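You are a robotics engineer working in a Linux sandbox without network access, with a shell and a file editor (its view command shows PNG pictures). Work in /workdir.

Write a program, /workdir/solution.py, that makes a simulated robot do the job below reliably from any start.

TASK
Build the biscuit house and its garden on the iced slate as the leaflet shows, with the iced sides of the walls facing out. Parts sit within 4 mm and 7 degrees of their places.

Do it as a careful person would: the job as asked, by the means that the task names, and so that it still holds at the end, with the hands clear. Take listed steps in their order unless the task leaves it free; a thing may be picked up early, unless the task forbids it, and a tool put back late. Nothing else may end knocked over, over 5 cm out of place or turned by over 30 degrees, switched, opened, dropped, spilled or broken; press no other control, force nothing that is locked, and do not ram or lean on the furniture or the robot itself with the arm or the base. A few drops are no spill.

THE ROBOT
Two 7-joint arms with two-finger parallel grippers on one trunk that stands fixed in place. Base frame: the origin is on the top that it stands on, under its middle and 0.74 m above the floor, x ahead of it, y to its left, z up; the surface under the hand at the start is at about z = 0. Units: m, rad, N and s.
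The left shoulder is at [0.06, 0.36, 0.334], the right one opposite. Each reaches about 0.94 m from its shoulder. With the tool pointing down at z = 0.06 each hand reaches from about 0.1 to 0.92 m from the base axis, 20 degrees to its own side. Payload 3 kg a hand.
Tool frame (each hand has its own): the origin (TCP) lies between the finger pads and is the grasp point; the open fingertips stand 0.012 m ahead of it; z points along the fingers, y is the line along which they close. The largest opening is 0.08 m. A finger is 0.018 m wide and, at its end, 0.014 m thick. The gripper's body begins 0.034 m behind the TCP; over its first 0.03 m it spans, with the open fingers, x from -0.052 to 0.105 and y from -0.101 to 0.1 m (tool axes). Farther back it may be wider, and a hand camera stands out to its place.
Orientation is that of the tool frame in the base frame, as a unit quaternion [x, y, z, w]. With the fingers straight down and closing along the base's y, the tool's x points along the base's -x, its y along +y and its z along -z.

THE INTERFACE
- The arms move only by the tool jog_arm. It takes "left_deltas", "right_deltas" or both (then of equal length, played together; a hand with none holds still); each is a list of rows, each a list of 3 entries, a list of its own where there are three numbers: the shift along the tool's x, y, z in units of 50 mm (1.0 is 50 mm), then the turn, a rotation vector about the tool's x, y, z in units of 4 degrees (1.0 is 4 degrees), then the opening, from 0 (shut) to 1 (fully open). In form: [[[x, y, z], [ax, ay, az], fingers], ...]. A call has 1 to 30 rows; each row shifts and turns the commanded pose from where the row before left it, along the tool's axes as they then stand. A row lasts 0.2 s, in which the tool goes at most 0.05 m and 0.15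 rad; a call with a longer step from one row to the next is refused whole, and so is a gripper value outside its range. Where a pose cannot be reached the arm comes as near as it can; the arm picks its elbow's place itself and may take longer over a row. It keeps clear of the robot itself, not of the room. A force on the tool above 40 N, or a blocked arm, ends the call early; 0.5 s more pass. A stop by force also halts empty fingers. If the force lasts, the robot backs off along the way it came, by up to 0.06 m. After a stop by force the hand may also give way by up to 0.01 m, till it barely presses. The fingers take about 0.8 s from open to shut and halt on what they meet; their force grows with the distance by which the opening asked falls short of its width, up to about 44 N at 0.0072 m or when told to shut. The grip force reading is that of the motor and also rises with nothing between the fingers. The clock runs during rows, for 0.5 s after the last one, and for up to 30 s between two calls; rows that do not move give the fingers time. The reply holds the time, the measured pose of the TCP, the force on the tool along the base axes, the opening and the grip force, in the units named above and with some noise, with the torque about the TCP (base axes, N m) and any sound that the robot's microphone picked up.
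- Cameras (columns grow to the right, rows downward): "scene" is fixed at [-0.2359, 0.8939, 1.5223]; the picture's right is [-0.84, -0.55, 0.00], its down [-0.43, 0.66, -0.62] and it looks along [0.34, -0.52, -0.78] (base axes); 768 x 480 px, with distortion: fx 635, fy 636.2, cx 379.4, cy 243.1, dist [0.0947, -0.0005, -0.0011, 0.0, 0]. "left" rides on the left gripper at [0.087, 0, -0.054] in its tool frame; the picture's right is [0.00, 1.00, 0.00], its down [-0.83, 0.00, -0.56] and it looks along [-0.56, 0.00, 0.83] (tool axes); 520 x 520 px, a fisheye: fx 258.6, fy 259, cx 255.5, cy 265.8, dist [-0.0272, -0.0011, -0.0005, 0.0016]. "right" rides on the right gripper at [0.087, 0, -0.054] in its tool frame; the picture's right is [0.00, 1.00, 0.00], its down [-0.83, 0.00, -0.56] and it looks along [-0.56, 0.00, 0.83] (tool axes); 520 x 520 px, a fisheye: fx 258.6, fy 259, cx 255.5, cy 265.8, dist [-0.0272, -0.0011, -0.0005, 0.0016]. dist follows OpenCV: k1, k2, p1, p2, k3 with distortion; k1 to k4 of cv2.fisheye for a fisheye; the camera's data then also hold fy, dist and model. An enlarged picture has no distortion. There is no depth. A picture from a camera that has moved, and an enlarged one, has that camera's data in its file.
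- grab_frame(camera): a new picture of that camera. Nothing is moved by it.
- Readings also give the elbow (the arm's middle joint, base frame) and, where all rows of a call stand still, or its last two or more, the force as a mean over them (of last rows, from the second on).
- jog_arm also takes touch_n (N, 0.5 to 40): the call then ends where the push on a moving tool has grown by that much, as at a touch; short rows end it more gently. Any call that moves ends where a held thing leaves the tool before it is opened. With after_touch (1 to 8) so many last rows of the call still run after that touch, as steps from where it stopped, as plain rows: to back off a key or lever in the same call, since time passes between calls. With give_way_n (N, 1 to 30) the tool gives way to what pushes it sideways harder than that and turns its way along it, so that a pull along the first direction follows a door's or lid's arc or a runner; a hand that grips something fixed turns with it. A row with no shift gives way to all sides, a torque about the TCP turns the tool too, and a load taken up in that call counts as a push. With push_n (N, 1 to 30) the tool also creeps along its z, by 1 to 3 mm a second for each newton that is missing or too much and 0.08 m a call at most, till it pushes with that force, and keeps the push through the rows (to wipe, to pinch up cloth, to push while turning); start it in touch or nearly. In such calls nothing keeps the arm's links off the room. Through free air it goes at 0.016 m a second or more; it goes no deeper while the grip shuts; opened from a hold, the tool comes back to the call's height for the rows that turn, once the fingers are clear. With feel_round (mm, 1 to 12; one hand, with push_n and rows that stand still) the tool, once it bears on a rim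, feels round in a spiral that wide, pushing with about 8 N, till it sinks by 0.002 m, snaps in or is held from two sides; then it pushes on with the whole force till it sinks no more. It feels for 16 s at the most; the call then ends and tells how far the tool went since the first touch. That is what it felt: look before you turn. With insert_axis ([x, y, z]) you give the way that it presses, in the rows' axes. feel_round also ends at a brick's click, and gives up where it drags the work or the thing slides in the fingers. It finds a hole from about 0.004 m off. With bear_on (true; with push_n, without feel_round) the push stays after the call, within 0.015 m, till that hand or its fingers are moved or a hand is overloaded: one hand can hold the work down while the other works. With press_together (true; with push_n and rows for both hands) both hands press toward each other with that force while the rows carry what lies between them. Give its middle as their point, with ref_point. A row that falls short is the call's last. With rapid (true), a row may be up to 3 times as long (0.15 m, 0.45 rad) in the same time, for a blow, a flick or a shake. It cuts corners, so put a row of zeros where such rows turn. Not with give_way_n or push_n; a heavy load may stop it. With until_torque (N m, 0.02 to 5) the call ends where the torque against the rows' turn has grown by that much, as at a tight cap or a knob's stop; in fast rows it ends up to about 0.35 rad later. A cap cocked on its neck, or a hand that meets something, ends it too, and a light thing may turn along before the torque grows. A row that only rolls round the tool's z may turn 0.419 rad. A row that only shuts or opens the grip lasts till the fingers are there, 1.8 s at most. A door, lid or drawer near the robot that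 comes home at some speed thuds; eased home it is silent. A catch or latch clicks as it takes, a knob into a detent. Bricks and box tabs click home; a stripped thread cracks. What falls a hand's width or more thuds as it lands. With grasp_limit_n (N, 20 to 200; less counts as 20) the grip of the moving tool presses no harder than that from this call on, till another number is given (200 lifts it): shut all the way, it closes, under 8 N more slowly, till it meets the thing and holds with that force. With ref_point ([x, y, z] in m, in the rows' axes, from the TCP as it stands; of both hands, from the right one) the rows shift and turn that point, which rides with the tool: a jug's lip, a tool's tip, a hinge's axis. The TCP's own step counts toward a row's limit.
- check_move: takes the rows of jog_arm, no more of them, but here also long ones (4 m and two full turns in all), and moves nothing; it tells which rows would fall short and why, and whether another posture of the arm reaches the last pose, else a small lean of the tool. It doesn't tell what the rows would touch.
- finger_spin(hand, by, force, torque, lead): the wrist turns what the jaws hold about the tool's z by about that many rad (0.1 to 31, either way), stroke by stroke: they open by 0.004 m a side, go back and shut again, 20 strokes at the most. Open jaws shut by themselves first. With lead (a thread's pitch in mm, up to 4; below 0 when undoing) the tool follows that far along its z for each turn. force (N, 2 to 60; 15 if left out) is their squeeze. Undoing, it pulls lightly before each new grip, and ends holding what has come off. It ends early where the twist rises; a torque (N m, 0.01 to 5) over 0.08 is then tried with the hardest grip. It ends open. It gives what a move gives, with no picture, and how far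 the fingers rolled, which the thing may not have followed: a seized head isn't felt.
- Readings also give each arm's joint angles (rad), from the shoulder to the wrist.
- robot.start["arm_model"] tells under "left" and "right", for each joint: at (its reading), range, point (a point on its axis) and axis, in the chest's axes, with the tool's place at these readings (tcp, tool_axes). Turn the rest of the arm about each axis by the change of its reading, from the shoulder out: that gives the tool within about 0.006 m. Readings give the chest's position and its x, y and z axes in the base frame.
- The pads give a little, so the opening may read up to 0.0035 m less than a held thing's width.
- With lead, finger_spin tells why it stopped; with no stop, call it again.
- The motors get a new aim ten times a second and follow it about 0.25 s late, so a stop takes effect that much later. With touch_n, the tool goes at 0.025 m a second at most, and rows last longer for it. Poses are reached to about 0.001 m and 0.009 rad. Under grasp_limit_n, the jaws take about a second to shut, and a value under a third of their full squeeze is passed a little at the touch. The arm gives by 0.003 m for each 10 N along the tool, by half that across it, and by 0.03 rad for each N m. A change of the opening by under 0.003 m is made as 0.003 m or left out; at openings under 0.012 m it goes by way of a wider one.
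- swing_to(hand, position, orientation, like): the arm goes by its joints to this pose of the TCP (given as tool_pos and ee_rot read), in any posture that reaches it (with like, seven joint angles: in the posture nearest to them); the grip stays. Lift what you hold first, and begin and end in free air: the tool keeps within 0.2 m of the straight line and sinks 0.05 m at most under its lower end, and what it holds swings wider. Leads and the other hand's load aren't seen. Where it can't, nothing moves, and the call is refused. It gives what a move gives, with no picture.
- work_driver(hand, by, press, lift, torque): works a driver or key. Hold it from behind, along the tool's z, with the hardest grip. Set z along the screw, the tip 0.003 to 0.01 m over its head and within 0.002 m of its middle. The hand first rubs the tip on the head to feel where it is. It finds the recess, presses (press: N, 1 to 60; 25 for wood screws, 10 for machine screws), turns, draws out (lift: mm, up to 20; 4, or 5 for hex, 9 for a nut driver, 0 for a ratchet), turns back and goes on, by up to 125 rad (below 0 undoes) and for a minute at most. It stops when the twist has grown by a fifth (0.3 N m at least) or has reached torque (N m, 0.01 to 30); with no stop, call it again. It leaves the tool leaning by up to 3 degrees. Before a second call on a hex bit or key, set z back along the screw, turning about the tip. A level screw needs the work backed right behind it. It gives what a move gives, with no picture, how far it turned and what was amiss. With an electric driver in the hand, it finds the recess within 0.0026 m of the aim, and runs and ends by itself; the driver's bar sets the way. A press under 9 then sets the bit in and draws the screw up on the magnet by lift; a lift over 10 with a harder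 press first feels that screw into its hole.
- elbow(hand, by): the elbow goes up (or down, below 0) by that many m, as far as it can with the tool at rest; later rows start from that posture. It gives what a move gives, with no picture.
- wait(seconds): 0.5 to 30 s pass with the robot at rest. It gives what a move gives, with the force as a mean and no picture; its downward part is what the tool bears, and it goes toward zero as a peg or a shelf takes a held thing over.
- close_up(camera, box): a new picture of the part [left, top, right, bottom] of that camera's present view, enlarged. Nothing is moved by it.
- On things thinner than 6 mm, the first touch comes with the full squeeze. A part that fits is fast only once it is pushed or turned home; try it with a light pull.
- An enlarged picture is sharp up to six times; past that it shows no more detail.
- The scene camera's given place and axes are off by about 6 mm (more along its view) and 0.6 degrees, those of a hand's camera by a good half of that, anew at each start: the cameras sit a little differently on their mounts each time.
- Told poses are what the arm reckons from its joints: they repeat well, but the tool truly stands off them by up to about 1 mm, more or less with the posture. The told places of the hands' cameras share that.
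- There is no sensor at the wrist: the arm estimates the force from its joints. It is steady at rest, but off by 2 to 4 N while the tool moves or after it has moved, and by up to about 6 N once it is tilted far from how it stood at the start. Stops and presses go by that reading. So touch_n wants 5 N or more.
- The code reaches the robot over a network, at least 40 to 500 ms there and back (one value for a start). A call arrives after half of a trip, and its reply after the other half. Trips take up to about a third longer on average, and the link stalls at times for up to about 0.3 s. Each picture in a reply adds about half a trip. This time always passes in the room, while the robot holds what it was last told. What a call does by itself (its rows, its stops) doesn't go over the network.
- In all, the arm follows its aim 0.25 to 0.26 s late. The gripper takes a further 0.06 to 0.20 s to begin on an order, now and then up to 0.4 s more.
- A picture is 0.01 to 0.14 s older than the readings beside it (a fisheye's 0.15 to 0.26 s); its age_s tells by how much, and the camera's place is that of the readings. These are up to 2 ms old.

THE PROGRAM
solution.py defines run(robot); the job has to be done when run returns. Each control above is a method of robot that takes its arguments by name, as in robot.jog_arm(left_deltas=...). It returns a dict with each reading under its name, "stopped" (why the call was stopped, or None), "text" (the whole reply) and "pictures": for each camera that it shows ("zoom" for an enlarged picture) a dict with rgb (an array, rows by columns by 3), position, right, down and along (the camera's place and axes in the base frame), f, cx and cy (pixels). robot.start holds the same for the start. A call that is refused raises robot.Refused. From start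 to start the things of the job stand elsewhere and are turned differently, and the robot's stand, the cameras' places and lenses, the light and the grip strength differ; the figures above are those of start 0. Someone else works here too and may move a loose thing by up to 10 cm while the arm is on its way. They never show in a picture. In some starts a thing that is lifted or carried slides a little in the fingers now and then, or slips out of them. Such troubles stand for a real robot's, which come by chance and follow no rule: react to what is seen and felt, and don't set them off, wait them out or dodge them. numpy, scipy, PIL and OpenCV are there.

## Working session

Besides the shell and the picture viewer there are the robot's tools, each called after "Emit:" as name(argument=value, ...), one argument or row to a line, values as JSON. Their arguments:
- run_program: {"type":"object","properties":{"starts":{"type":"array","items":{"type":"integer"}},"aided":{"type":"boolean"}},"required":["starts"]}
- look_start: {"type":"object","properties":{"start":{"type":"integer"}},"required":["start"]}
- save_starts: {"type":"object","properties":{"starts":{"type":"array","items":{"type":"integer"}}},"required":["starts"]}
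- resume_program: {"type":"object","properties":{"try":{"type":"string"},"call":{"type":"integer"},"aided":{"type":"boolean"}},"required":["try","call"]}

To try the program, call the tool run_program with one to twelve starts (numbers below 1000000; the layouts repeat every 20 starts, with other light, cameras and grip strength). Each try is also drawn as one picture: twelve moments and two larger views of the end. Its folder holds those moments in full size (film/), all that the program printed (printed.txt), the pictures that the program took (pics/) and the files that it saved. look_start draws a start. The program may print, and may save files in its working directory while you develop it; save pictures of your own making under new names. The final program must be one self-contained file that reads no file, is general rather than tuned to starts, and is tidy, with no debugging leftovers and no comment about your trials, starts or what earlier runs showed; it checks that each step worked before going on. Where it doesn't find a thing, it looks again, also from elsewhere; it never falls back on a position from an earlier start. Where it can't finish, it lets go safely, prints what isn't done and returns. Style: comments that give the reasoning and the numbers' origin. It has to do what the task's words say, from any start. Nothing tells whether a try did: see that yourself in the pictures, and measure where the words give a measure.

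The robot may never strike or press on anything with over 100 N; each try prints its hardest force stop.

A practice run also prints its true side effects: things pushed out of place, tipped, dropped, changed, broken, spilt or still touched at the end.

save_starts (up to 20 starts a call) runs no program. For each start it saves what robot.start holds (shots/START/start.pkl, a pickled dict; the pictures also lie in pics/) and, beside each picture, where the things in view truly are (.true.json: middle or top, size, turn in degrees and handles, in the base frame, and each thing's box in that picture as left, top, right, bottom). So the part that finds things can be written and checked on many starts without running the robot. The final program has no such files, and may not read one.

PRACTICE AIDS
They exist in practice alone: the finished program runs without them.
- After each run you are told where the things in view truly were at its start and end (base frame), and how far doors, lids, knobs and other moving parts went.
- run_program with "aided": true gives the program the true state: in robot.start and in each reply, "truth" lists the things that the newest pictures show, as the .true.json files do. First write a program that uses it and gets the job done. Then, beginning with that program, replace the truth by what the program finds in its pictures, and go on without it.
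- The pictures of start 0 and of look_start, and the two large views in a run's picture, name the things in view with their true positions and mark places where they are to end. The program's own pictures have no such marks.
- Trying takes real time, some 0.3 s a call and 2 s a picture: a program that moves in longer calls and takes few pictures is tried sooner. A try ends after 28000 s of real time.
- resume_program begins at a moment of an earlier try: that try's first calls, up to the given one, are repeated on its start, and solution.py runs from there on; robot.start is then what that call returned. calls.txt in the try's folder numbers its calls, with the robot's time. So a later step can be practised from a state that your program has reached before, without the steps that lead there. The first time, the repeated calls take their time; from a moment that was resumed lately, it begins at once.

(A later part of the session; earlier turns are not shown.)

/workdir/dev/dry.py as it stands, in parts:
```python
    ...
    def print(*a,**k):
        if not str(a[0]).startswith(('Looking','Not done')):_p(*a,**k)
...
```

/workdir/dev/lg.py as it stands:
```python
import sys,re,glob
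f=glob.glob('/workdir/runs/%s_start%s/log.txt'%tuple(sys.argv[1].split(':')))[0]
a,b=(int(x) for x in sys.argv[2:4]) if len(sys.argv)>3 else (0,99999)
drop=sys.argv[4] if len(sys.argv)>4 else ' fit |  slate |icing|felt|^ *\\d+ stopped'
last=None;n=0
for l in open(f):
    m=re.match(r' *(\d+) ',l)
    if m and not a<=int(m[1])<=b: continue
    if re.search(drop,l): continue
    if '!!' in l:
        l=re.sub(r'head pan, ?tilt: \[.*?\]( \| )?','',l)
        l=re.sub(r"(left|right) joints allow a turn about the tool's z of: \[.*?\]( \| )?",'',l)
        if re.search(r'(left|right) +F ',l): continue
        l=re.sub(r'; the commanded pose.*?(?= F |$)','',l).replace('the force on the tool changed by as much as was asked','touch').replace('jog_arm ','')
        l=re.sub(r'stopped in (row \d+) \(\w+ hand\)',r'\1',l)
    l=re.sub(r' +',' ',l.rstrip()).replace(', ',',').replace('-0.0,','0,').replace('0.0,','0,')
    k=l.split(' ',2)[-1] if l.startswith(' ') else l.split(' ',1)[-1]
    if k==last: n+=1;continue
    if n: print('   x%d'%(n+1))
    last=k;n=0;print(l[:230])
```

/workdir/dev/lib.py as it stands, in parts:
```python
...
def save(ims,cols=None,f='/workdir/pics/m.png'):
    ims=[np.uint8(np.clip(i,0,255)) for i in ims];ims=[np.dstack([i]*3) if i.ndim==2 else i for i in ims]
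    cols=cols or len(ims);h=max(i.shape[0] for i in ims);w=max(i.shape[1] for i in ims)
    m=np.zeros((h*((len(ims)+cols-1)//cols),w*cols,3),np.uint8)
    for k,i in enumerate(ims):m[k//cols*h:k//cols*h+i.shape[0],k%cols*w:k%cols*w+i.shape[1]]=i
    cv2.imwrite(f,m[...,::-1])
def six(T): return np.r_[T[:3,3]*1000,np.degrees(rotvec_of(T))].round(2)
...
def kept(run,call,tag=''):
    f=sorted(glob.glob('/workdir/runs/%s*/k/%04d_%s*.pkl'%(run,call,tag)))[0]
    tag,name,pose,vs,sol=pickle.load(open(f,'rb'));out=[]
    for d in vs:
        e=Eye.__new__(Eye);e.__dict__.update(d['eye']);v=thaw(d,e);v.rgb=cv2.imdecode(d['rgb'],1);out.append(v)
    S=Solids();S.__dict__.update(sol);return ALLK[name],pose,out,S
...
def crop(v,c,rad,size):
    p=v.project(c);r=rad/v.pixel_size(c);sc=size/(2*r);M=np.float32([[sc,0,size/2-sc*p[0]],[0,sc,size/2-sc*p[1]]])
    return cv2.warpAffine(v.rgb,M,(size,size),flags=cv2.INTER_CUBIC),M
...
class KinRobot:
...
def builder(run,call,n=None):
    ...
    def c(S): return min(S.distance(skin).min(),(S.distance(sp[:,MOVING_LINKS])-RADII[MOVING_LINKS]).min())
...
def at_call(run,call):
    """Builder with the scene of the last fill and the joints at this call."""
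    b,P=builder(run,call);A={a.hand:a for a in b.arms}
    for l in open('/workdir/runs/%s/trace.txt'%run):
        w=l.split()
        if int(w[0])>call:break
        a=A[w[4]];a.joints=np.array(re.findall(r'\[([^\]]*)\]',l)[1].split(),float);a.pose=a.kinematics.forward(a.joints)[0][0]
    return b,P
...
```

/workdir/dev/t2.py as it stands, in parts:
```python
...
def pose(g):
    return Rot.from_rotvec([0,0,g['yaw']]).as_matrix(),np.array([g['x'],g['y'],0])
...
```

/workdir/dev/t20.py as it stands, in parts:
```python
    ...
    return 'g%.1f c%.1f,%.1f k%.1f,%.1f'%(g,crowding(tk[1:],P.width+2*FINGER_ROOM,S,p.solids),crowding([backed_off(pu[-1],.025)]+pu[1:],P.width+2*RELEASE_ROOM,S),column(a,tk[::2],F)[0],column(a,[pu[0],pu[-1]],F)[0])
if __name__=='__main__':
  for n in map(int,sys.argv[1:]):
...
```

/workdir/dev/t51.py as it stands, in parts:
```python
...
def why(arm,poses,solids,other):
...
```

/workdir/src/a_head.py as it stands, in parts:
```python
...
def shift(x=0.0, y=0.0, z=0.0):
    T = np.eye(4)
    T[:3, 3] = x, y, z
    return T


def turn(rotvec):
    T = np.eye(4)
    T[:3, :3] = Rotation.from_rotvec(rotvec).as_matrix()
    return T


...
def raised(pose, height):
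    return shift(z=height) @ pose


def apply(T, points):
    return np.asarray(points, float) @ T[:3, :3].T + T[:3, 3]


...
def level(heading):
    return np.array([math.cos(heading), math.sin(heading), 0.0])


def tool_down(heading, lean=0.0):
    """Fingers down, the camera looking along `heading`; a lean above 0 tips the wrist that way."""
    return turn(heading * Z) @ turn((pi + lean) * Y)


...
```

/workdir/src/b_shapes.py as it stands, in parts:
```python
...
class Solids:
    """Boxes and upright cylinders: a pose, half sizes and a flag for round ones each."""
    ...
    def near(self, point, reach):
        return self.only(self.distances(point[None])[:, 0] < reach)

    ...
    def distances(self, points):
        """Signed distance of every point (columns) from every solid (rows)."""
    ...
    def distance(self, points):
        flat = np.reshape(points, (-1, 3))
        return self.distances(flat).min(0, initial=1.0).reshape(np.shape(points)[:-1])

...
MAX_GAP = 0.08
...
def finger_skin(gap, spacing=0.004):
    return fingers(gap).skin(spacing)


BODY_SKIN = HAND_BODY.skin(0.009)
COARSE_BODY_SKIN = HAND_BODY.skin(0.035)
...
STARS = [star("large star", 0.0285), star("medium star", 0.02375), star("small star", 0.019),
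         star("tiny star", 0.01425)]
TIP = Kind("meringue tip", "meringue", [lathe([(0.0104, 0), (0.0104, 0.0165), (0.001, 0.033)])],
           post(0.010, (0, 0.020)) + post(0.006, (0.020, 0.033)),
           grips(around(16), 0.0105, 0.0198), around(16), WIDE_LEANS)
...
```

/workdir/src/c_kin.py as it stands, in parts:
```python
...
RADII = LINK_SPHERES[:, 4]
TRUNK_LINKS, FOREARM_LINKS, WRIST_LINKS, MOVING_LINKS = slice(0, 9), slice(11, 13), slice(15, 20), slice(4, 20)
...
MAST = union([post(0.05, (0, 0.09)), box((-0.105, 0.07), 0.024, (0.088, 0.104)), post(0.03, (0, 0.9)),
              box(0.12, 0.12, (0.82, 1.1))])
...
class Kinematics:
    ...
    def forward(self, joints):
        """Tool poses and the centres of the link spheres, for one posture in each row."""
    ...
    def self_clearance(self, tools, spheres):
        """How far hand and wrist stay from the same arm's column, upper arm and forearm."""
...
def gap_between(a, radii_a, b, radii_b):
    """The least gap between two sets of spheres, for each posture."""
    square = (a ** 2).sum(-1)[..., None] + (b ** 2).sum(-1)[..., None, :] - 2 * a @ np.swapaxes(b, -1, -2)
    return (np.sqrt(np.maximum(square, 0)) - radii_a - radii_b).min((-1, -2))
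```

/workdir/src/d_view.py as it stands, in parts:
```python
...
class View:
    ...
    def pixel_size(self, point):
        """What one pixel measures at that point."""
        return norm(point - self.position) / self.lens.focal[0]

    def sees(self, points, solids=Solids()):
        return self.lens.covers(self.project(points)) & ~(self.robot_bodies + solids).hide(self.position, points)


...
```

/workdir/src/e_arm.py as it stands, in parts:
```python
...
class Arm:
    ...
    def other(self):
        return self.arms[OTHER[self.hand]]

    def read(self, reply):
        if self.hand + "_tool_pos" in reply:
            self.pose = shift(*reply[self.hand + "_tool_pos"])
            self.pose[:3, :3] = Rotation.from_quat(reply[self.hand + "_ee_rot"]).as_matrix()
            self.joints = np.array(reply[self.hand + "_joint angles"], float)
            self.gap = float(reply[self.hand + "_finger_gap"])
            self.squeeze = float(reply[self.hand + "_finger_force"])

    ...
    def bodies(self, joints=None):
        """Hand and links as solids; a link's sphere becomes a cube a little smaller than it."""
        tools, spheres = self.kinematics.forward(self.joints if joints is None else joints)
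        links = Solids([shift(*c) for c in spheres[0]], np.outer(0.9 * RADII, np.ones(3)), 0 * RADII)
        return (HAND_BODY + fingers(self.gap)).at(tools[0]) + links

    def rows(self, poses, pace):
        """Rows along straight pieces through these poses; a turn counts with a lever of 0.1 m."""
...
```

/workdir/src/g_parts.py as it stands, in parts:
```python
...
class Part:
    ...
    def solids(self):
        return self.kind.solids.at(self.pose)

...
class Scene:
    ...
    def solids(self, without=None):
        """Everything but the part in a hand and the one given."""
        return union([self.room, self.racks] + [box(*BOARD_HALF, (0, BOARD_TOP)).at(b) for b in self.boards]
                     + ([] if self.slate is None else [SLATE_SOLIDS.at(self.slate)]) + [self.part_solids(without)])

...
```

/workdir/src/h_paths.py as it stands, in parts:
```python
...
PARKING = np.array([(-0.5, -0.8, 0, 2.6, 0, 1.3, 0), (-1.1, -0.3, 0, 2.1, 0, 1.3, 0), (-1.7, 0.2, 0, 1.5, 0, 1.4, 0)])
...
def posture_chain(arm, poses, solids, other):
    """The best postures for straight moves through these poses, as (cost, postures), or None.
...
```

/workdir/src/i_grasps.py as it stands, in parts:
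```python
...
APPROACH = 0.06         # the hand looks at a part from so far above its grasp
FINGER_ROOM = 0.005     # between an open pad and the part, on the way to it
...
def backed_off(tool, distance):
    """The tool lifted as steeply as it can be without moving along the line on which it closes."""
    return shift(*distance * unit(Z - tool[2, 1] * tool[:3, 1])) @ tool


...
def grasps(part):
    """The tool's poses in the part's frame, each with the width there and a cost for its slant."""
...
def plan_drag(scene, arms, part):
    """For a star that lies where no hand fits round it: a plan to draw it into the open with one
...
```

```bash
cd /workdir; export OMP_NUM_THREADS=1; python dev/lg.py 021:54 485 535 'held|fit |icing' | cut -c1-220; grep -A12 '^52[5-9]' runs/021_start54/trace.txt | head -9 | cut -c1-330; ls runs/021_start48 runs/021_start48/film
```

```text
 488 touch [-0.3 0.4 98.5 0.0 0.0 0.0]
 523 == FILL medium star clock 983.9 real 2518
 523 DRAG medium star right 3.29 [0.1 0. 0. ] [183.6 -379.8 42.6 27.7 -121.1 -11.4]
 525 !! right right hand out of reach,approached as far as the arm can: row 4 (row 4: the arm would meet the robot's body; short by 0.011 m and 0.0 rad) F [0.8,0,1.8] gap 0.0801
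 526 confirm medium star 0.65 0.97 [-0.6 0.2 0.0 0.0 0.0 -0.2]
 527 !! right right hand out of reach,approached as far as the arm can: row 1 (row 1: the arm would meet the robot's body; short by 0.004 m and 0.0 rad) F [0.8,0,1.8] gap 0.0801
 531 touch [0.5 0.4 98.3 0.0 0.0 0.0]
525 1001.4 2559 jog_arm right [183.7 -379.4 140.6 27.7 -121.1 -11.5] [ 0.019 -0.152 -0.063  2.932 -0.087  1.344 -0.424] None 0.0801 [0.8, 0.0, 1.8] ["right hand out of reach, approached as far as the arm can: row 4 (row 4: the arm would meet the robot's body; short by 0.011 m and 0.0 rad)"]
526 1001.4 2560 close_up right [183.7 -379.4 140.6 27.7 -121.1 -11.5] [ 0.019 -0.152 -0.063  2.932 -0.087  1.344 -0.424] None 0.0801 None 
527 1003.0 2563 jog_arm right [183.6 -379.5 140.9 27.8 -121.2 -11.4] [ 0.019 -0.155 -0.063  2.934 -0.087  1.344 -0.424] None 0.0801 [0.8, 0.0, 1.8] ["right hand out of reach, approached as far as the arm can: row 1 (row 1: the arm would meet the robot's body; short by 0.004 m and 0.0 rad)"]
528 1009.7 2572 jog_arm right [183.6 -379.5 140.9 27.8 -121.2 -11.4] [ 0.019 -0.155 -0.063  2.934 -0.087  1.344 -0.424] None 0.0801 [0.8, 0.0, 1.8] []
529 1016.4 2585 jog_arm right [183.6 -379.5 140.9 27.8 -121.2 -11.4] [ 0.019 -0.155 -0.063  2.934 -0.087  1.344 -0.424] None 0.0801 [0.9, -0.1, 1.8] []
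530 1023.1 2598 jog_arm right [183.6 -379.5 140.9 27.8 -121.2 -11.4] [ 0.019 -0.155 -0.063  2.934 -0.087  1.344 -0.424] None 0.0801 [0.9, -0.1, 1.8] []
531 1026.5 2603 jog_arm right [183.6 -379.5 140.9 27.8 -121.2 -11.4] [ 0.019 -0.155 -0.063  2.934 -0.087  1.344 -0.424] None 0.0801 [0.8, -0.1, 1.7] []
532 1032.4 2613 jog_arm right [284.3 -379.7 139.3 27.8 -121.1 -11.6] [ 0.026  0.091 -0.056  2.616 -0.065  1.414 -0.438] None 0.0801 [-0.4, -0.1, 0.4] []
533 1033.5 2615 jog_arm right [283.8 -379.7 200.1 27.8 -121.3 -11.4] [ 0.026 -0.079 -0.054  2.608 -0.066  1.587 -0.442] None 0.0801 [-0.2, 0.1, 1.6] []
runs/021_start48:
calls.txt
film
film.png
k
log.txt
pics
printed.txt
solution.py
trace.txt

runs/021_start48/film:
00_0s.png
01_38s.png
02_73s.png
03_128s.png
04_185s.png
05_257s.png
06_361s.png
07_501s.png
08_692s.png
09_812s.png
10_955s.png
11_1091s.png
```

```bash
cd /workdir/dev; export OMP_NUM_THREADS=1; cat > top.py <<'E'
from lib import *
def topview(sc,c,half=.22,px=520,extra=None):
    g=np.stack(np.meshgrid(np.linspace(c[0]+half,c[0]-half,px),np.linspace(c[1]+half,c[1]-half,px),indexing='ij'),-1)
    S=(sc.solids()+sc.columns).near(np.r_[c[:2],.03],half*1.5);H=np.zeros((px,px))
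    for z in (.005,.012,.018,.025,.04,.06,.08,.1,.2):
        P=np.dstack([g,np.full((px,px),z)]);H[S.distance(P)<0]=z
    im=cv2.applyColorMap(np.uint8(255*np.sqrt(H/.2)),cv2.COLORMAP_VIRIDIS)[...,::-1].copy()
    def pix(p): return int((c[1]+half-p[1])/2/half*px),int((c[0]+half-p[0])/2/half*px)
    cv2.circle(im,pix(c),4,(255,0,0),-1)
    for p in sc.parts: cv2.putText(im,p.kind.name[:6],pix(p.middle),0,.4,(255,255,255))
    if extra is not None:
        for p in extra: cv2.circle(im,pix(p),1,(255,0,255),-1)
    return im
if __name__=='__main__':
    ims=[]
    for run,call,k in (('021_start48',594,STARS[1]),('021_start54',882,STARS[1]),('021_start60',716,STARS[3]),('021_start52',807,TIP),('021_start59',693,TIP)):
        b,P=builder(run,call);p=next(p for p in b.scene.parts if p.kind is k);print(run,six(p.pose),[a.kinematics.shoulder for a in b.arms])
        ims.append(topview(b.scene,p.middle))
    save(ims,3)
E
python top.py
```

```text
021_start48 [ 212.22 -447.66    0.      0.      0.     17.72] [array([0.0599, 0.36  , 0.3338]), array([ 0.0599, -0.36  ,  0.3338])]
021_start54 [ 183.28 -427.38    0.      0.      0.     24.71] [array([0.0602, 0.36  , 0.3339]), array([ 0.0602, -0.36  ,  0.3339])]
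021_start60 [ 302.73 -506.18    0.      0.      0.     -9.87] [array([0.0602, 0.36  , 0.3339]), array([ 0.0602, -0.36  ,  0.3339])]
021_start52 [ 418.29 -491.98    0.      0.      0.     11.71] [array([0.06  , 0.3601, 0.3341]), array([ 0.06  , -0.3599,  0.3341])]
021_start59 [ 499.18 -260.85    0.      0.      0.     16.49] [array([0.0602, 0.36  , 0.3341]), array([ 0.0602, -0.36  ,  0.3341])]
```

View /workdir/pics/m.png

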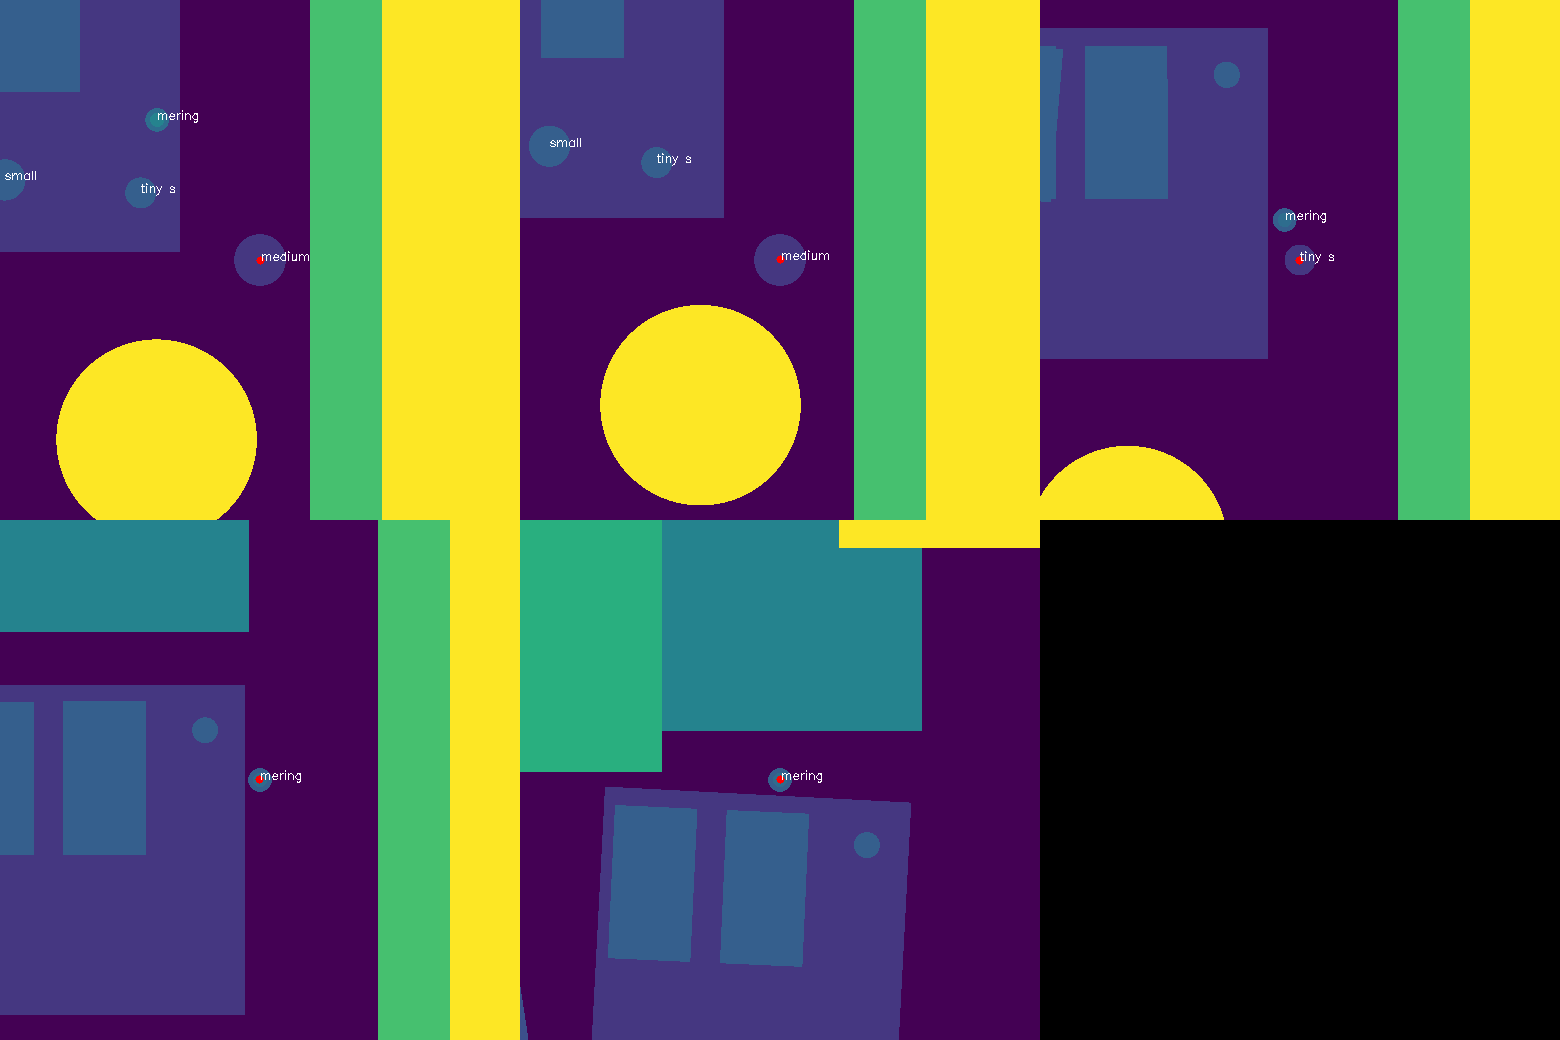

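```bash
cd /workdir/dev; export OMP_NUM_THREADS=1 LIB=1; cat > t64.py <<'E'
exec(open('/workdir/dev/t51.py').read())
import collections
def parts_gap(tools,gap,solids,own):
    solids=solids.near(tools[-1][:3,3],.22)
    return [min((things).distances(apply(t,skin)).min() for t in tools) for skin,things in ((finger_skin(round(gap,3)),solids),(BODY_SKIN,solids+own))]
for run,call,k in (('021_start48',594,STARS[1]),('021_start54',882,STARS[1]),('021_start60',716,STARS[3]),('021_start52',807,TIP),('021_start59',693,TIP)):
    b,P=builder(run,call);sc=b.scene;p=next(p for p in sc.parts if p.kind is k);print('##',run)
    S=sc.solids(without=p)+sc.columns;F=sc.solids()+MAST;rows=[]
    for G,w,c in grasps(p):
        tk=[backed_off(p.pose@G,d) for d in(APPROACH,.025,0)];f,h=parts_gap(tk[1:],w+2*FINGER_ROOM,S,p.solids);T=p.pose@G
        rows.append((min(f-.001,h-.003),f,h,T,tk))
    rows.sort(key=lambda r:-r[0])
    for m,f,h,T,tk in rows[:8]:
        top=raised(tk[0],max(.03,.16-tk[0][2,3]))
        print('f %.1f b %.1f head %.0f lean %.0f'%(1000*f,1000*h,np.degrees(np.arctan2(T[1,0],T[0,0]))%360-180,np.degrees(np.arcsin(-T[2,0]))),[why(a,[top]+tk[::2],F,a.other.bodies(PARKING[-1])) for a in b.arms])
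    print(sum(r[0]>0 for r in rows),'free of',len(rows))
E
time python t64.py
```

```text
## 021_start48
f 2.0 b -10.3 head 63 lean -50 ['o0.171 l-0.004 r-0.041', 'slack 0.01']
f 2.0 b -11.2 head 63 lean -40 ['o0.166 l0.031 r-0.066', 'noik0']
f 2.0 b -11.4 head 63 lean -30 ['o0.176 l0.057 r-0.063', 'noik0']
f 2.0 b -11.4 head -117 lean 30 ['o0.172 l0.058 r-0.063', 'noik0']
f 2.0 b -12.6 head -117 lean 20 ['o0.167 l0.048 r-0.058', 'slack 0.01']
f 2.0 b -13.0 head -87 lean 0 ['noik0', 'slack 0.03']
f 2.0 b -15.8 head 48 lean -50 ['o0.162 l-0.003 r-0.024', 'o-0.028 l-0.092 r0.538']
f 2.0 b -15.8 head -102 lean 0 ['noik0', 'slack 0.01']
0 free of 216
## 021_start54
f 2.0 b -13.7 head 40 lean -50 ['o0.163 l0.012 r-0.038', 'o-0.044 l-0.017 r0.523']
f 2.0 b -18.3 head -65 lean 0 ['o0.135 l-0.008 r-0.102', 'slack 0.00']
f 2.0 b -19.2 head -80 lean -20 ['noik0', 'noik0']
f 2.0 b -20.5 head 40 lean -40 ['o0.156 l0.030 r-0.044', 'noik0']
f 2.0 b -20.5 head -65 lean -10 ['noik0', 'noik0']
f 2.0 b -23.3 head -80 lean -10 ['noik0', 'noik0']
f 2.0 b -23.6 head 25 lean -50 ['o0.131 l0.011 r-0.039', 'o-0.023 l-0.043 r0.529']
f 2.0 b -26.5 head 130 lean -10 ['o0.146 l0.015 r-0.101', 'noik0']
0 free of 216
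## 021_start60
f 2.0 b 5.0 head -115 lean 20 ['noik0', 'o-0.031 l-0.010 r0.239']
f 2.0 b 11.7 head -115 lean 10 ['noik0', 'o-0.031 l0.020 r0.242']
f 2.0 b 5.1 head -115 lean 0 ['noik0', 'o-0.027 l0.039 r0.255']
f 0.4 b 3.2 head 50 lean -30 ['noik0', 'o0.027 l0.057 r0.464']
f -0.3 b 7.1 head -130 lean 20 ['noik0', 'o-0.011 l0.014 r0.267']
f -0.3 b 6.2 head 50 lean -20 ['noik0', 'o0.037 l0.033 r0.496']
f -0.6 b 5.5 head 65 lean -30 ['noik0', 'o-0.015 l0.073 r0.502']
f -0.9 b 1.8 head -130 lean 10 ['noik0', 'o-0.019 l0.030 r0.276']
3 free of 216
## 021_start52
f 0.4 b 7.5 head 79 lean -30 ['noik0', 'o0.077 l0.074 r0.364']
f -0.1 b 9.3 head 102 lean -30 ['noik0', 'o0.100 l0.078 r0.392']
f -0.2 b 2.6 head 79 lean -40 ['noik0', 'o0.081 l0.061 r0.340']
f -0.2 b 2.6 head 102 lean -40 ['noik0', 'o0.100 l0.061 r0.327']
f -0.6 b 12.1 head 79 lean -20 ['noik0', 'o0.080 l0.082 r0.454']
f -0.6 b 4.0 head -101 lean 20 ['noik0', 'o0.080 l0.082 r0.458']
f -1.0 b 12.1 head 102 lean -20 ['noik0', 'o0.091 l0.064 r0.496']
f -1.0 b 4.0 head -78 lean 20 ['noik0', 'o0.057 l0.082 r0.461']
0 free of 144
## 021_start59
f -2.1 b 8.8 head -164 lean -30 ['o0.149 l0.077 r0.089', 'o0.152 l0.077 r0.381']
f 2.0 b -1.1 head 174 lean 0 ['o0.145 l0.072 r0.132', 'o0.153 l0.074 r0.418']
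f 2.0 b -1.1 head -6 lean 0 ['o0.146 l0.072 r0.131', 'o0.141 l0.074 r0.381']
f -3.3 b 4.0 head 16 lean 20 ['o0.139 l0.082 r0.120', 'o0.089 l0.065 r0.481']
f -3.3 b 12.1 head -164 lean -20 ['o0.137 l0.082 r0.121', 'o0.088 l0.065 r0.482']
f 2.0 b -1.4 head 174 lean -10 ['o0.140 l0.075 r0.149', 'o0.110 l0.068 r0.450']
f 2.0 b -1.4 head -6 lean 10 ['o0.142 l0.075 r0.143', 'o0.115 l0.075 r0.380']
f 2.0 b -1.5 head 174 lean -30 ['o0.138 l0.077 r0.130', 'o0.146 l0.077 r0.312']
0 free of 144
real	0m10.815s
user	0m8.790s
sys	0m1.887s
```

```bash
cd /workdir/dev; export OMP_NUM_THREADS=1 LIB=1; cat > t65.py <<'E'
exec(open('/workdir/dev/t51.py').read())
b,P=at_call('021_start54',527);a=b.arms[1];t,sp=a.kinematics.forward(a.joints)
skin=apply(t[0],COARSE_BODY_SKIN)
D=norm(skin[:,None]-sp[0][None,:13],axis=2)-RADII[:13];i,j=np.unravel_index(D[:,[0,1,2,3,4,5,6,7,8,11,12]].argmin(),(len(skin),11))
print(a.joints,a.kinematics.self_clearance(t,sp),COARSE_BODY_SKIN[i],j,D.min(0).round(3),a.kinematics.high)
print((norm(sp[0][15:20,None]-sp[0][None,:9],axis=2)-RADII[15:20,None]-RADII[:9]).round(3))
print((norm(sp[0][11:15,None]-sp[0][None,:9],axis=2)-RADII[11:15,None]-RADII[:9]).round(3))
p=next(p for p in b.scene.parts if p.kind is STARS[1]);pl,st=plan_drag(b.scene,b.arms,p);print(pl.taking)
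t,sp=a.kinematics.forward(pl.taking);print(a.kinematics.self_clearance(t,sp),t[:,:3,3])
E
time python t65.py; grep -h "would meet the robot" ../runs/0[12]*/trace.txt | cut -c1-150 | awk '{print $5,$6,$7,$8,$9,$10,$11,$12,$13,$14,$15,$16,$17,$18,$19}' | sort -u | head -20
```

```text
[ 0.019 -0.155 -0.063  2.934 -0.087  1.344 -0.424] [0.0422] [ 0.11   0.016 -0.046] 3 [0.099 0.162 0.069 0.042 0.106 0.07  0.139 0.217 0.281 0.346 0.337 0.259 0.183] [2.8623 1.7279 2.8623 3.0369 2.8623 3.1241 2.0769]
[[0.231 0.285 0.185 0.137 0.13  0.159 0.156 0.208 0.252]
 [0.24  0.294 0.195 0.148 0.177 0.132 0.165 0.216 0.257]
 [0.228 0.283 0.181 0.132 0.144 0.136 0.15  0.204 0.247]
 [0.24  0.305 0.214 0.188 0.217 0.211 0.239 0.296 0.341]
 [0.175 0.239 0.151 0.134 0.18  0.171 0.213 0.28  0.335]]
[[0.418 0.444 0.342 0.25  0.191 0.186 0.105 0.071 0.036]
 [0.355 0.388 0.282 0.196 0.148 0.141 0.08  0.074 0.072]
 [0.285 0.328 0.221 0.147 0.113 0.125 0.091 0.121 0.148]
 [0.289 0.332 0.226 0.153 0.139 0.111 0.097 0.125 0.151]]
[[ 0.0185 -0.4938 -0.0556  2.8794 -0.0845  1.7353 -0.4353]
 [ 1.0318  0.0194 -1.0694  2.9217 -0.0702  1.189  -0.4353]
 [ 0.7947  0.3828 -0.6808  2.8634  0.2525  0.9974 -0.6824]
 [ 0.7588  0.5272 -0.6829  2.5627  0.2731  1.1921 -0.7236]]
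[0.0463 0.0452 0.0493 0.1441] [[ 0.1837 -0.3798  0.24  ]
 [ 0.1837 -0.3798  0.1026]
 [ 0.1837 -0.3798  0.0426]
 [ 0.2837 -0.3798  0.0426]]
right [182.9 -380.0 141.5 27.8 -121.2 -11.4] [ 0.014 -0.159 -0.059 2.936 -0.089 1.344 -0.424]
right [183.1 -379.9 142.0 27.7 -121.1 -11.4] [ 0.014 -0.161 -0.059 2.934 -0.089 1.347 -0.426]
right [183.3 -379.4 141.0 27.6 -121.1 -11.7] [ 0.012 -0.154 -0.058 2.932 -0.084 1.344 -0.426]
right [183.3 -379.4 142.5 27.9 -121.0 -11.4] [ 0.017 -0.161 -0.061 2.934 -0.087 1.349 -0.424]
right [183.6 -379.5 140.9 27.8 -121.2 -11.4] [ 0.019 -0.155 -0.063 2.934 -0.087 1.344 -0.424]
right [183.6 -379.5 141.7 27.7 -121.1 -11.4] [ 0.017 -0.157 -0.061 2.932 -0.087 1.347 -0.424]
right [183.7 -379.4 140.6 27.7 -121.1 -11.5] [ 0.019 -0.152 -0.063 2.932 -0.087 1.344 -0.424]
right [183.8 -379.4 141.1 27.7 -121.1 -11.5] [ 0.012 -0.155 -0.058 2.932 -0.084 1.344 -0.426]
right [184.4 -379.0 140.4 27.8 -121.2 -11.3] [ 0.021 -0.152 -0.061 2.93 -0.086 1.34 -0.422]
right [184.4 -379.6 140.9 27.7 -121.1 -11.5] [ 0.016 -0.15 -0.061 2.93 -0.087 1.344 -0.426]
right [184.5 -379.6 140.6 27.7 -120.9 -11.4] [ 0.016 -0.147 -0.061 2.929 -0.087 1.344 -0.426]
right [184.6 -379.0 140.1 27.7 -121.1 -11.3] [ 0.021 -0.148 -0.061 2.929 -0.086 1.34 -0.422]
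real	0m2.105s
user	0m1.826s
sys	0m0.238s
```

```bash
cd /workdir/dev; export OMP_NUM_THREADS=1 LIB=1; cat > t66.py <<'E'
exec(open('/workdir/dev/t51.py').read())
b,P=at_call('021_start54',527);a=b.arms[1];sk=apply(a.pose,BODY_SKIN);d=norm(sk[:,:2]-a.kinematics.shoulder[:2],axis=1);print('stop at',d.min(),BODY_SKIN[d.argmin()],sk[d.argmin()])
for run,call,k in (('021_start48',594,STARS[1]),('021_start54',882,STARS[1])):
    b,P=builder(run,call);sc=b.scene;p=next(p for p in sc.parts if p.kind is k);print('##',run)
    S=sc.solids(without=p).near(p.middle,.3);F=sc.solids()+MAST;rows=[];tip=finger_skin(MAX_GAP);ax=b.arms[1].kinematics.shoulder[:2]
    spot=p.middle+.5*.0237*X+.0055*Z
    for h in range(0,360,10):
      for l in (-20,-10,0,10,20,30,40,50,60):
        for t in (-40,-30,-20,-10,10,20,30,40):
            sl=tool_down(radians(h),radians(l))@turn(radians(t)*X);c=apply(sl,tip);T=shift(*spot-c[c[:,2].argmin()])@sl
            sk=apply(T,COARSE_BODY_SKIN);col=norm(sk[:,:2]-ax,axis=1).min()
            if col<.105 or S.distance(sk).min()<.003:continue
            g=S.distance(apply(T,BODY_SKIN)).min();f=S.distance(apply(T,tip)).min()
            if g<.003 or f<.001:continue
            tools=[raised(T,.16-T[2,3]),raised(T,.06),T,shift(.1)@T]
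            w=[why(a,tools,F,a.other.bodies(PARKING[-1])) for a in b.arms]
            ok=[x[0]=='o' and '-' not in x for x in w]
            if any(ok):print(h,l,t,'col %.3f body %.3f fin %.3f'%(col,g,f),[x if o else '' for x,o in zip(w,ok)])
E
time python t66.py
```

```text
stop at 0.11358061069557182 [ 0.11   0.016 -0.046] [ 0.163  -0.4083  0.2559]
## 021_start48
60 50 -30 col 0.105 body 0.004 fin 0.011 ['', 'o0.004 l0.029 r0.497']
70 50 -40 col 0.109 body 0.004 fin 0.011 ['', 'o0.008 l0.023 r0.332']
## 021_start54
40 50 -30 col 0.116 body 0.007 fin 0.011 ['', 'o0.017 l0.029 r0.339']
50 50 -40 col 0.130 body 0.004 fin 0.011 ['', 'o0.027 l0.023 r0.507']
50 50 -30 col 0.110 body 0.009 fin 0.011 ['', 'o0.006 l0.031 r0.499']
60 50 -40 col 0.110 body 0.004 fin 0.011 ['', 'o0.008 l0.024 r0.456']
real	0m7.011s
user	0m4.652s
sys	0m1.459s
```

```bash
cd /workdir/dev; export OMP_NUM_THREADS=1 LIB=1; cat > t67.py <<'E'
exec(open('/workdir/dev/t51.py').read())
for run,call,k in (('021_start48',594,STARS[1]),('021_start54',882,STARS[1])):
    b,P=builder(run,call);sc=b.scene;p=next(p for p in sc.parts if p.kind is k);print('##',run)
    S=sc.solids(without=p).near(p.middle,.3);F=sc.solids()+MAST;rows=[];tip=finger_skin(MAX_GAP);ax=b.arms[1].kinematics.shoulder[:2]
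    L,R=b.arms;oth=R.kinematics.forward(PARKING[-1])[1][0];out=[]
    for sd in (0,45):
     spot=p.middle+.65*.0237*level(radians(sd))+.0055*Z
     for h in range(0,360,10):
      for l in (-20,-10,0,10,20,30,40,50,60):
        for t in (-40,-30,-20,-10,-5,5,10,20,30,40):
            sl=tool_down(radians(h),radians(l))@turn(radians(t)*X);c=apply(sl,tip);T=shift(*spot-c[c[:,2].argmin()])@sl
            sk=apply(T,COARSE_BODY_SKIN);col=norm(sk[:,:2]-ax,axis=1).min()
            if col<.108 or S.distance(sk).min()<.003:continue
            g=S.distance(apply(T,BODY_SKIN)).min();f=S.distance(apply(T,tip)).min()
            if g<.003 or f<.001:continue
            tools=[raised(T,.16-T[2,3]),raised(T,.06),T,shift(.1)@T]
            ch=posture_chain(L,tools,F,Solids());m=None
            if ch: m=gap_between(L.kinematics.forward(ch[1])[1][:,MOVING_LINKS],RADII[MOVING_LINKS,None],oth[None],RADII).min()
            w=why(R,tools,F,L.bodies(PARKING[-1]));ok=w[0]=='o' and '-' not in w
            if ok or (ch and m>.02):out.append((min(col-.108,g),'%d | %d %d %d col %.3f body %.3f fin %.3f'%(sd,h,l,t,col,g,f),ch and (round(ch[0],1),round(m,3)),w if ok else ''))
    for o in sorted(out,key=lambda o:-o[0])[:14]:print(*o[1:])
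    print(len(out))
E
time python t67.py
```

```text
## 021_start48
45 | 80 40 5 col 0.119 body 0.014 fin 0.011 (np.float64(0.8), np.float64(0.056)) 
0 | 80 40 10 col 0.114 body 0.013 fin 0.011 (np.float64(0.5), np.float64(0.042)) 
0 | 90 40 5 col 0.112 body 0.014 fin 0.011 (np.float64(0.2), np.float64(0.039)) 
0 | 90 50 5 col 0.112 body 0.004 fin 0.011 (np.float64(1.9), np.float64(0.057)) 
45 | 50 50 -30 col 0.131 body 0.004 fin 0.011 None o0.028 l0.029 r0.476
45 | 60 50 -40 col 0.133 body 0.004 fin 0.011 None o0.031 l0.023 r0.505
0 | 70 50 -40 col 0.113 body 0.004 fin 0.011 None o0.011 l0.023 r0.321
45 | 70 50 -40 col 0.111 body 0.004 fin 0.011 None o0.009 l0.024 r0.465
0 | 60 50 -30 col 0.109 body 0.004 fin 0.011 None o0.007 l0.021 r0.303
45 | 90 40 5 col 0.108 body 0.009 fin 0.011 (np.float64(0.2), np.float64(0.04)) 
10
## 021_start54
0 | 40 50 -30 col 0.119 body 0.007 fin 0.011 None o0.020 l0.024 r0.423
45 | 30 50 -30 col 0.113 body 0.006 fin 0.011 None o0.014 l0.030 r0.496
0 | 50 50 -30 col 0.113 body 0.009 fin 0.011 None o0.009 l0.030 r0.351
45 | 50 40 -40 col 0.116 body 0.005 fin 0.011 None o0.014 l0.036 r0.497
0 | 50 50 -40 col 0.134 body 0.004 fin 0.011 None o0.030 l0.024 r0.504
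0 | 60 50 -40 col 0.113 body 0.004 fin 0.011 None o0.011 l0.023 r0.489
45 | 50 50 -40 col 0.126 body 0.004 fin 0.011 None o0.026 l0.023 r0.502
45 | 60 50 -40 col 0.114 body 0.004 fin 0.011 None o0.013 l0.025 r0.483
45 | 40 50 -30 col 0.111 body 0.009 fin 0.011 None o0.012 l0.029 r0.416
0 | 0 50 -5 col 0.111 body 0.005 fin 0.011 None o0.013 l0.030 r0.447
45 | 50 50 -30 col 0.110 body 0.009 fin 0.011 None o0.008 l0.014 r0.294
45 | 0 50 -10 col 0.110 body 0.007 fin 0.011 None o0.011 l0.032 r0.450
12
real	0m10.467s
user	0m8.052s
sys	0m1.960s
```

```bash
cd /workdir; python - <<'E'
import glob,re
for f in sorted(glob.glob('runs/0[12]*/log.txt')):
    L=open(f).read().splitlines();kind='';grip=0
    for i,l in enumerate(L):
        if 'PLAN' in l or 'STAGE' in l or 'MEND' in l: kind=' '.join(l.split()[2:4])
        if ' grip ' in l: grip=int(l.split()[0])
        if 'SLIP' in l or 'left the tool' in l or 'shifted in' in l:
            print(f.split('/')[1],kind,'grip@',grip,re.sub(r' other.*|; the comm.*','',l)[:110])
E
```

```text
014_start2 round window grip@ 66   74    !! jog_arm left left joints allow a turn about the tool's z of: [3.491, -2.269] | stopped in row 4 (le
014_start2 round window grip@ 66   74 stopped left stopped in row 4 (left hand): the held thing left the tool
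015_start10 door gable grip@ 99  101 SLIP at jog_arm right [396.0 401.2 178.5 -122.3 122.1 11.1]
015_start4 roof left grip@ 251  253 SLIP at jog_arm left [419.3 -164.4 152.2 0.2 -179.9 0.2]
016_start13 roof [0.0041 grip@ 350  364 SLIP at jog_arm left [299.4 81.9 101.9 92.7 -113.9 -45.6]
016_start2 wall left grip@ 198  200 SLIP at jog_arm left [393.1 174.2 176.7 121.8 -122.4 10.7]
016_start4 round window grip@ 67   75 TROUBLE the round window gable has shifted in the fingers
016_start4 wall right grip@ 218  220 SLIP at jog_arm right [386.1 273.4 241.0 125.9 -128.5 -0.7]
018_start30 door gable grip@ 102  106 SLIP at swing_to right [218.0 51.4 239.8 -174.1 33.5 15.3]
019_start43 roll left grip@ 0   91    !! jog_arm left stopped in row 4 (left hand): the held thing left the tool
019_start44 roll left grip@ 0   84    !! jog_arm left stopped in row 3 (left hand): the held thing left the tool
019_start45 meringue tip grip@ 311  362    !! jog_arm right stopped in row 4 (right hand): the held thing left the tool
019_start47 roll left grip@ 0   81    !! jog_arm left stopped in row 4 (left hand): the held thing left the tool
019_start47 roll left grip@ 0   96    !! jog_arm left stopped in row 2 (left hand): the held thing left the tool
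021_start49 wafer roll grip@ 271  324    !! jog_arm left stopped in row 2 (left hand): the held thing left the tool
021_start51 wafer roll grip@ 276  326    !! jog_arm right stopped in row 2 (right hand): the held thing left the tool
021_start55 door gable grip@ 100  102 SLIP at jog_arm right [395.2 341.0 199.1 -120.8 123.4 10.4]
021_start55 wafer roll grip@ 390  414    !! jog_arm left stopped in row 4 (left hand): the held thing left the tool
021_start55 wafer roll grip@ 414  415 SLIP at jog_arm left [258.2 280.6 55.6 -98.4 -96.8 -45.8]
021_start55 wafer roll grip@ 599  601 SLIP at jog_arm left [256.9 280.8 240.0 -99.3 -96.5 -46.4]
021_start59 wafer roll grip@ 320  340    !! jog_arm left stopped in row 4 (left hand): the held thing left the tool
021_start60 roof right grip@ 258  260 SLIP at jog_arm right [420.0 -262.4 206.8 63.4 -153.2 7.9]
021_start65 medium star grip@ 414  450 TROUBLE the medium star has shifted in the fingers
021_start65 meringue tip grip@ 569  604    !! jog_arm right stopped in row 4 (right hand): the held thing left the tool
021_start65 meringue tip grip@ 604  605 SLIP at jog_arm right [421.3 -465.6 45.5 53.8 -162.2 4.6]
022_start47  grip@ 0   75    !! jog_arm right stopped in row 1 (right hand): the held thing left the tool
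022_start47  grip@ 0  454    !! jog_arm left stopped in row 1 (left hand): the held thing left the tool
022_start49  grip@ 0   94    !! jog_arm right stopped in row 1 (right hand): the held thing left the tool
022_start49  grip@ 0   98    !! jog_arm right stopped in row 4 (right hand): the held thing left the tool
022_start49  grip@ 0  134    !! jog_arm right stopped in row 4 (right hand): the held thing left the tool
022_start49  grip@ 0  270    !! jog_arm left stopped in row 1 (left hand): the held thing left the tool
022_start49  grip@ 0  383    !! jog_arm right stopped in row 1 (right hand): the held thing left the tool
```

```bash
cd /workdir/dev; export OMP_NUM_THREADS=1; ls ../runs/018_start30/k | head -30; ls ../runs/016_start2/k | tail -12;  ls ../runs/016_start4/k | tail -12; ls ../runs/015_start10/ ../runs/015_start4 ../runs/014_start2; ls ../runs/021_start55/k | grep survey;  ls ../runs/021_start60/k | grep survey; du -sh ../runs; df -h /workdir | tail -1
```

```text
0058_state.pkl
0058_survey_wall.pkl
0061_confirm_roundwindowgable.pkl
0072_gauge_roundwindowgable.pkl
0076_gauge_roundwindowgable.pkl
0084_gauge_roundwindowgable.pkl
0089_remeasure-42_roundwindowgable.pkl
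0089_state.pkl
0098_confirm_doorgable.pkl
0125_remeasure-42_roundwindowgable.pkl
0157_survey_wall.pkl
0189_state.pkl
0202_remeasure-42_roundwindowgable.pkl
0234_survey_wall.pkl
0266_state.pkl
0279_remeasure-42_roundwindowgable.pkl
0311_survey_wall.pkl
0343_state.pkl
0356_remeasure-42_roundwindowgable.pkl
0388_survey_wall.pkl
0420_state.pkl
0326_survey_wall.pkl
0358_state.pkl
0372_remeasure-42_doorgable.pkl
0372_remeasure-42_roundwindowgable.pkl
0372_remeasure4_wall.pkl
0404_survey_wall.pkl
0436_state.pkl
0450_remeasure-42_doorgable.pkl
0450_remeasure-42_roundwindowgable.pkl
0450_remeasure4_wall.pkl
0482_survey_wall.pkl
0514_state.pkl
0443_remeasure-10_roof.pkl
0443_remeasure-42_doorgable.pkl
0443_remeasure-42_roundwindowgable.pkl
0443_remeasure-73_roof.pkl
0477_state.pkl
0477_survey_wall.pkl
0499_remeasure-10_roof.pkl
0499_remeasure-42_doorgable.pkl
0499_remeasure-42_roundwindowgable.pkl
0499_remeasure-73_roof.pkl
0533_state.pkl
0533_survey_wall.pkl
../runs/014_start2:
calls.txt
film
film.png
k
log.txt
pics
printed.txt
solution.py
trace.txt

../runs/015_start10/:
calls.txt
film
film.png
k
log.txt
pics
printed.txt
solution.py
trace.txt

../runs/015_start4:
calls.txt
film
film.png
k
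log.txt
pics
printed.txt
solution.py
trace.txt
0056_survey_wall.pkl
0153_survey_wall.pkl
0464_survey_wall.pkl
0526_survey_wall.pkl
0587_survey_wall.pkl
0057_survey_wall.pkl
0306_survey_wall.pkl
0581_survey_wall.pkl
0626_survey_wall.pkl
0671_survey_wall.pkl
0716_survey_wall.pkl
8.8G	../runs
/dev/vda        252G   11G   71G  13% /
```

```bash
cd /workdir/dev; export OMP_NUM_THREADS=1; cat > t68.py <<'E'
from lib import *
ims=[]
for run,call,pt in (('018_start30',157,(.22,.05)),('016_start2',326,(.39,.17)),('016_start4',None,(.386,.27)),('021_start55',153,(.395,.34)),('021_start60',306,(.42,-.26)),('015_start10',None,(.396,.40)),('015_start4',None,(.42,-.16)),('014_start2',None,(.4,.25))):
    fs=sorted(glob.glob('/workdir/runs/%s/k/*survey*'%run))
    if call is None:
        if len(fs)<2: print(run,'none');continue
        call=int(fs[1].split('/')[-1][:4])
    k,T,vs,S=kept(run,call,'survey');c=np.r_[pt,.02]
    vs=sorted((v for v in vs if v.sees(c[None])[0]),key=lambda v:v.pixel_size(c))
    for v in vs[:2]: ims.append(crop(v,c,.16,380)[0][::-1,::-1])
    print(run,call,len(vs))
save(ims,4)
E
python t68.py
```

```text
018_start30 157 5
016_start2 326 8
016_start4 275 9
021_start55 153 9
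021_start60 306 9
015_start10 154 9
015_start4 304 8
014_start2 109 10
```

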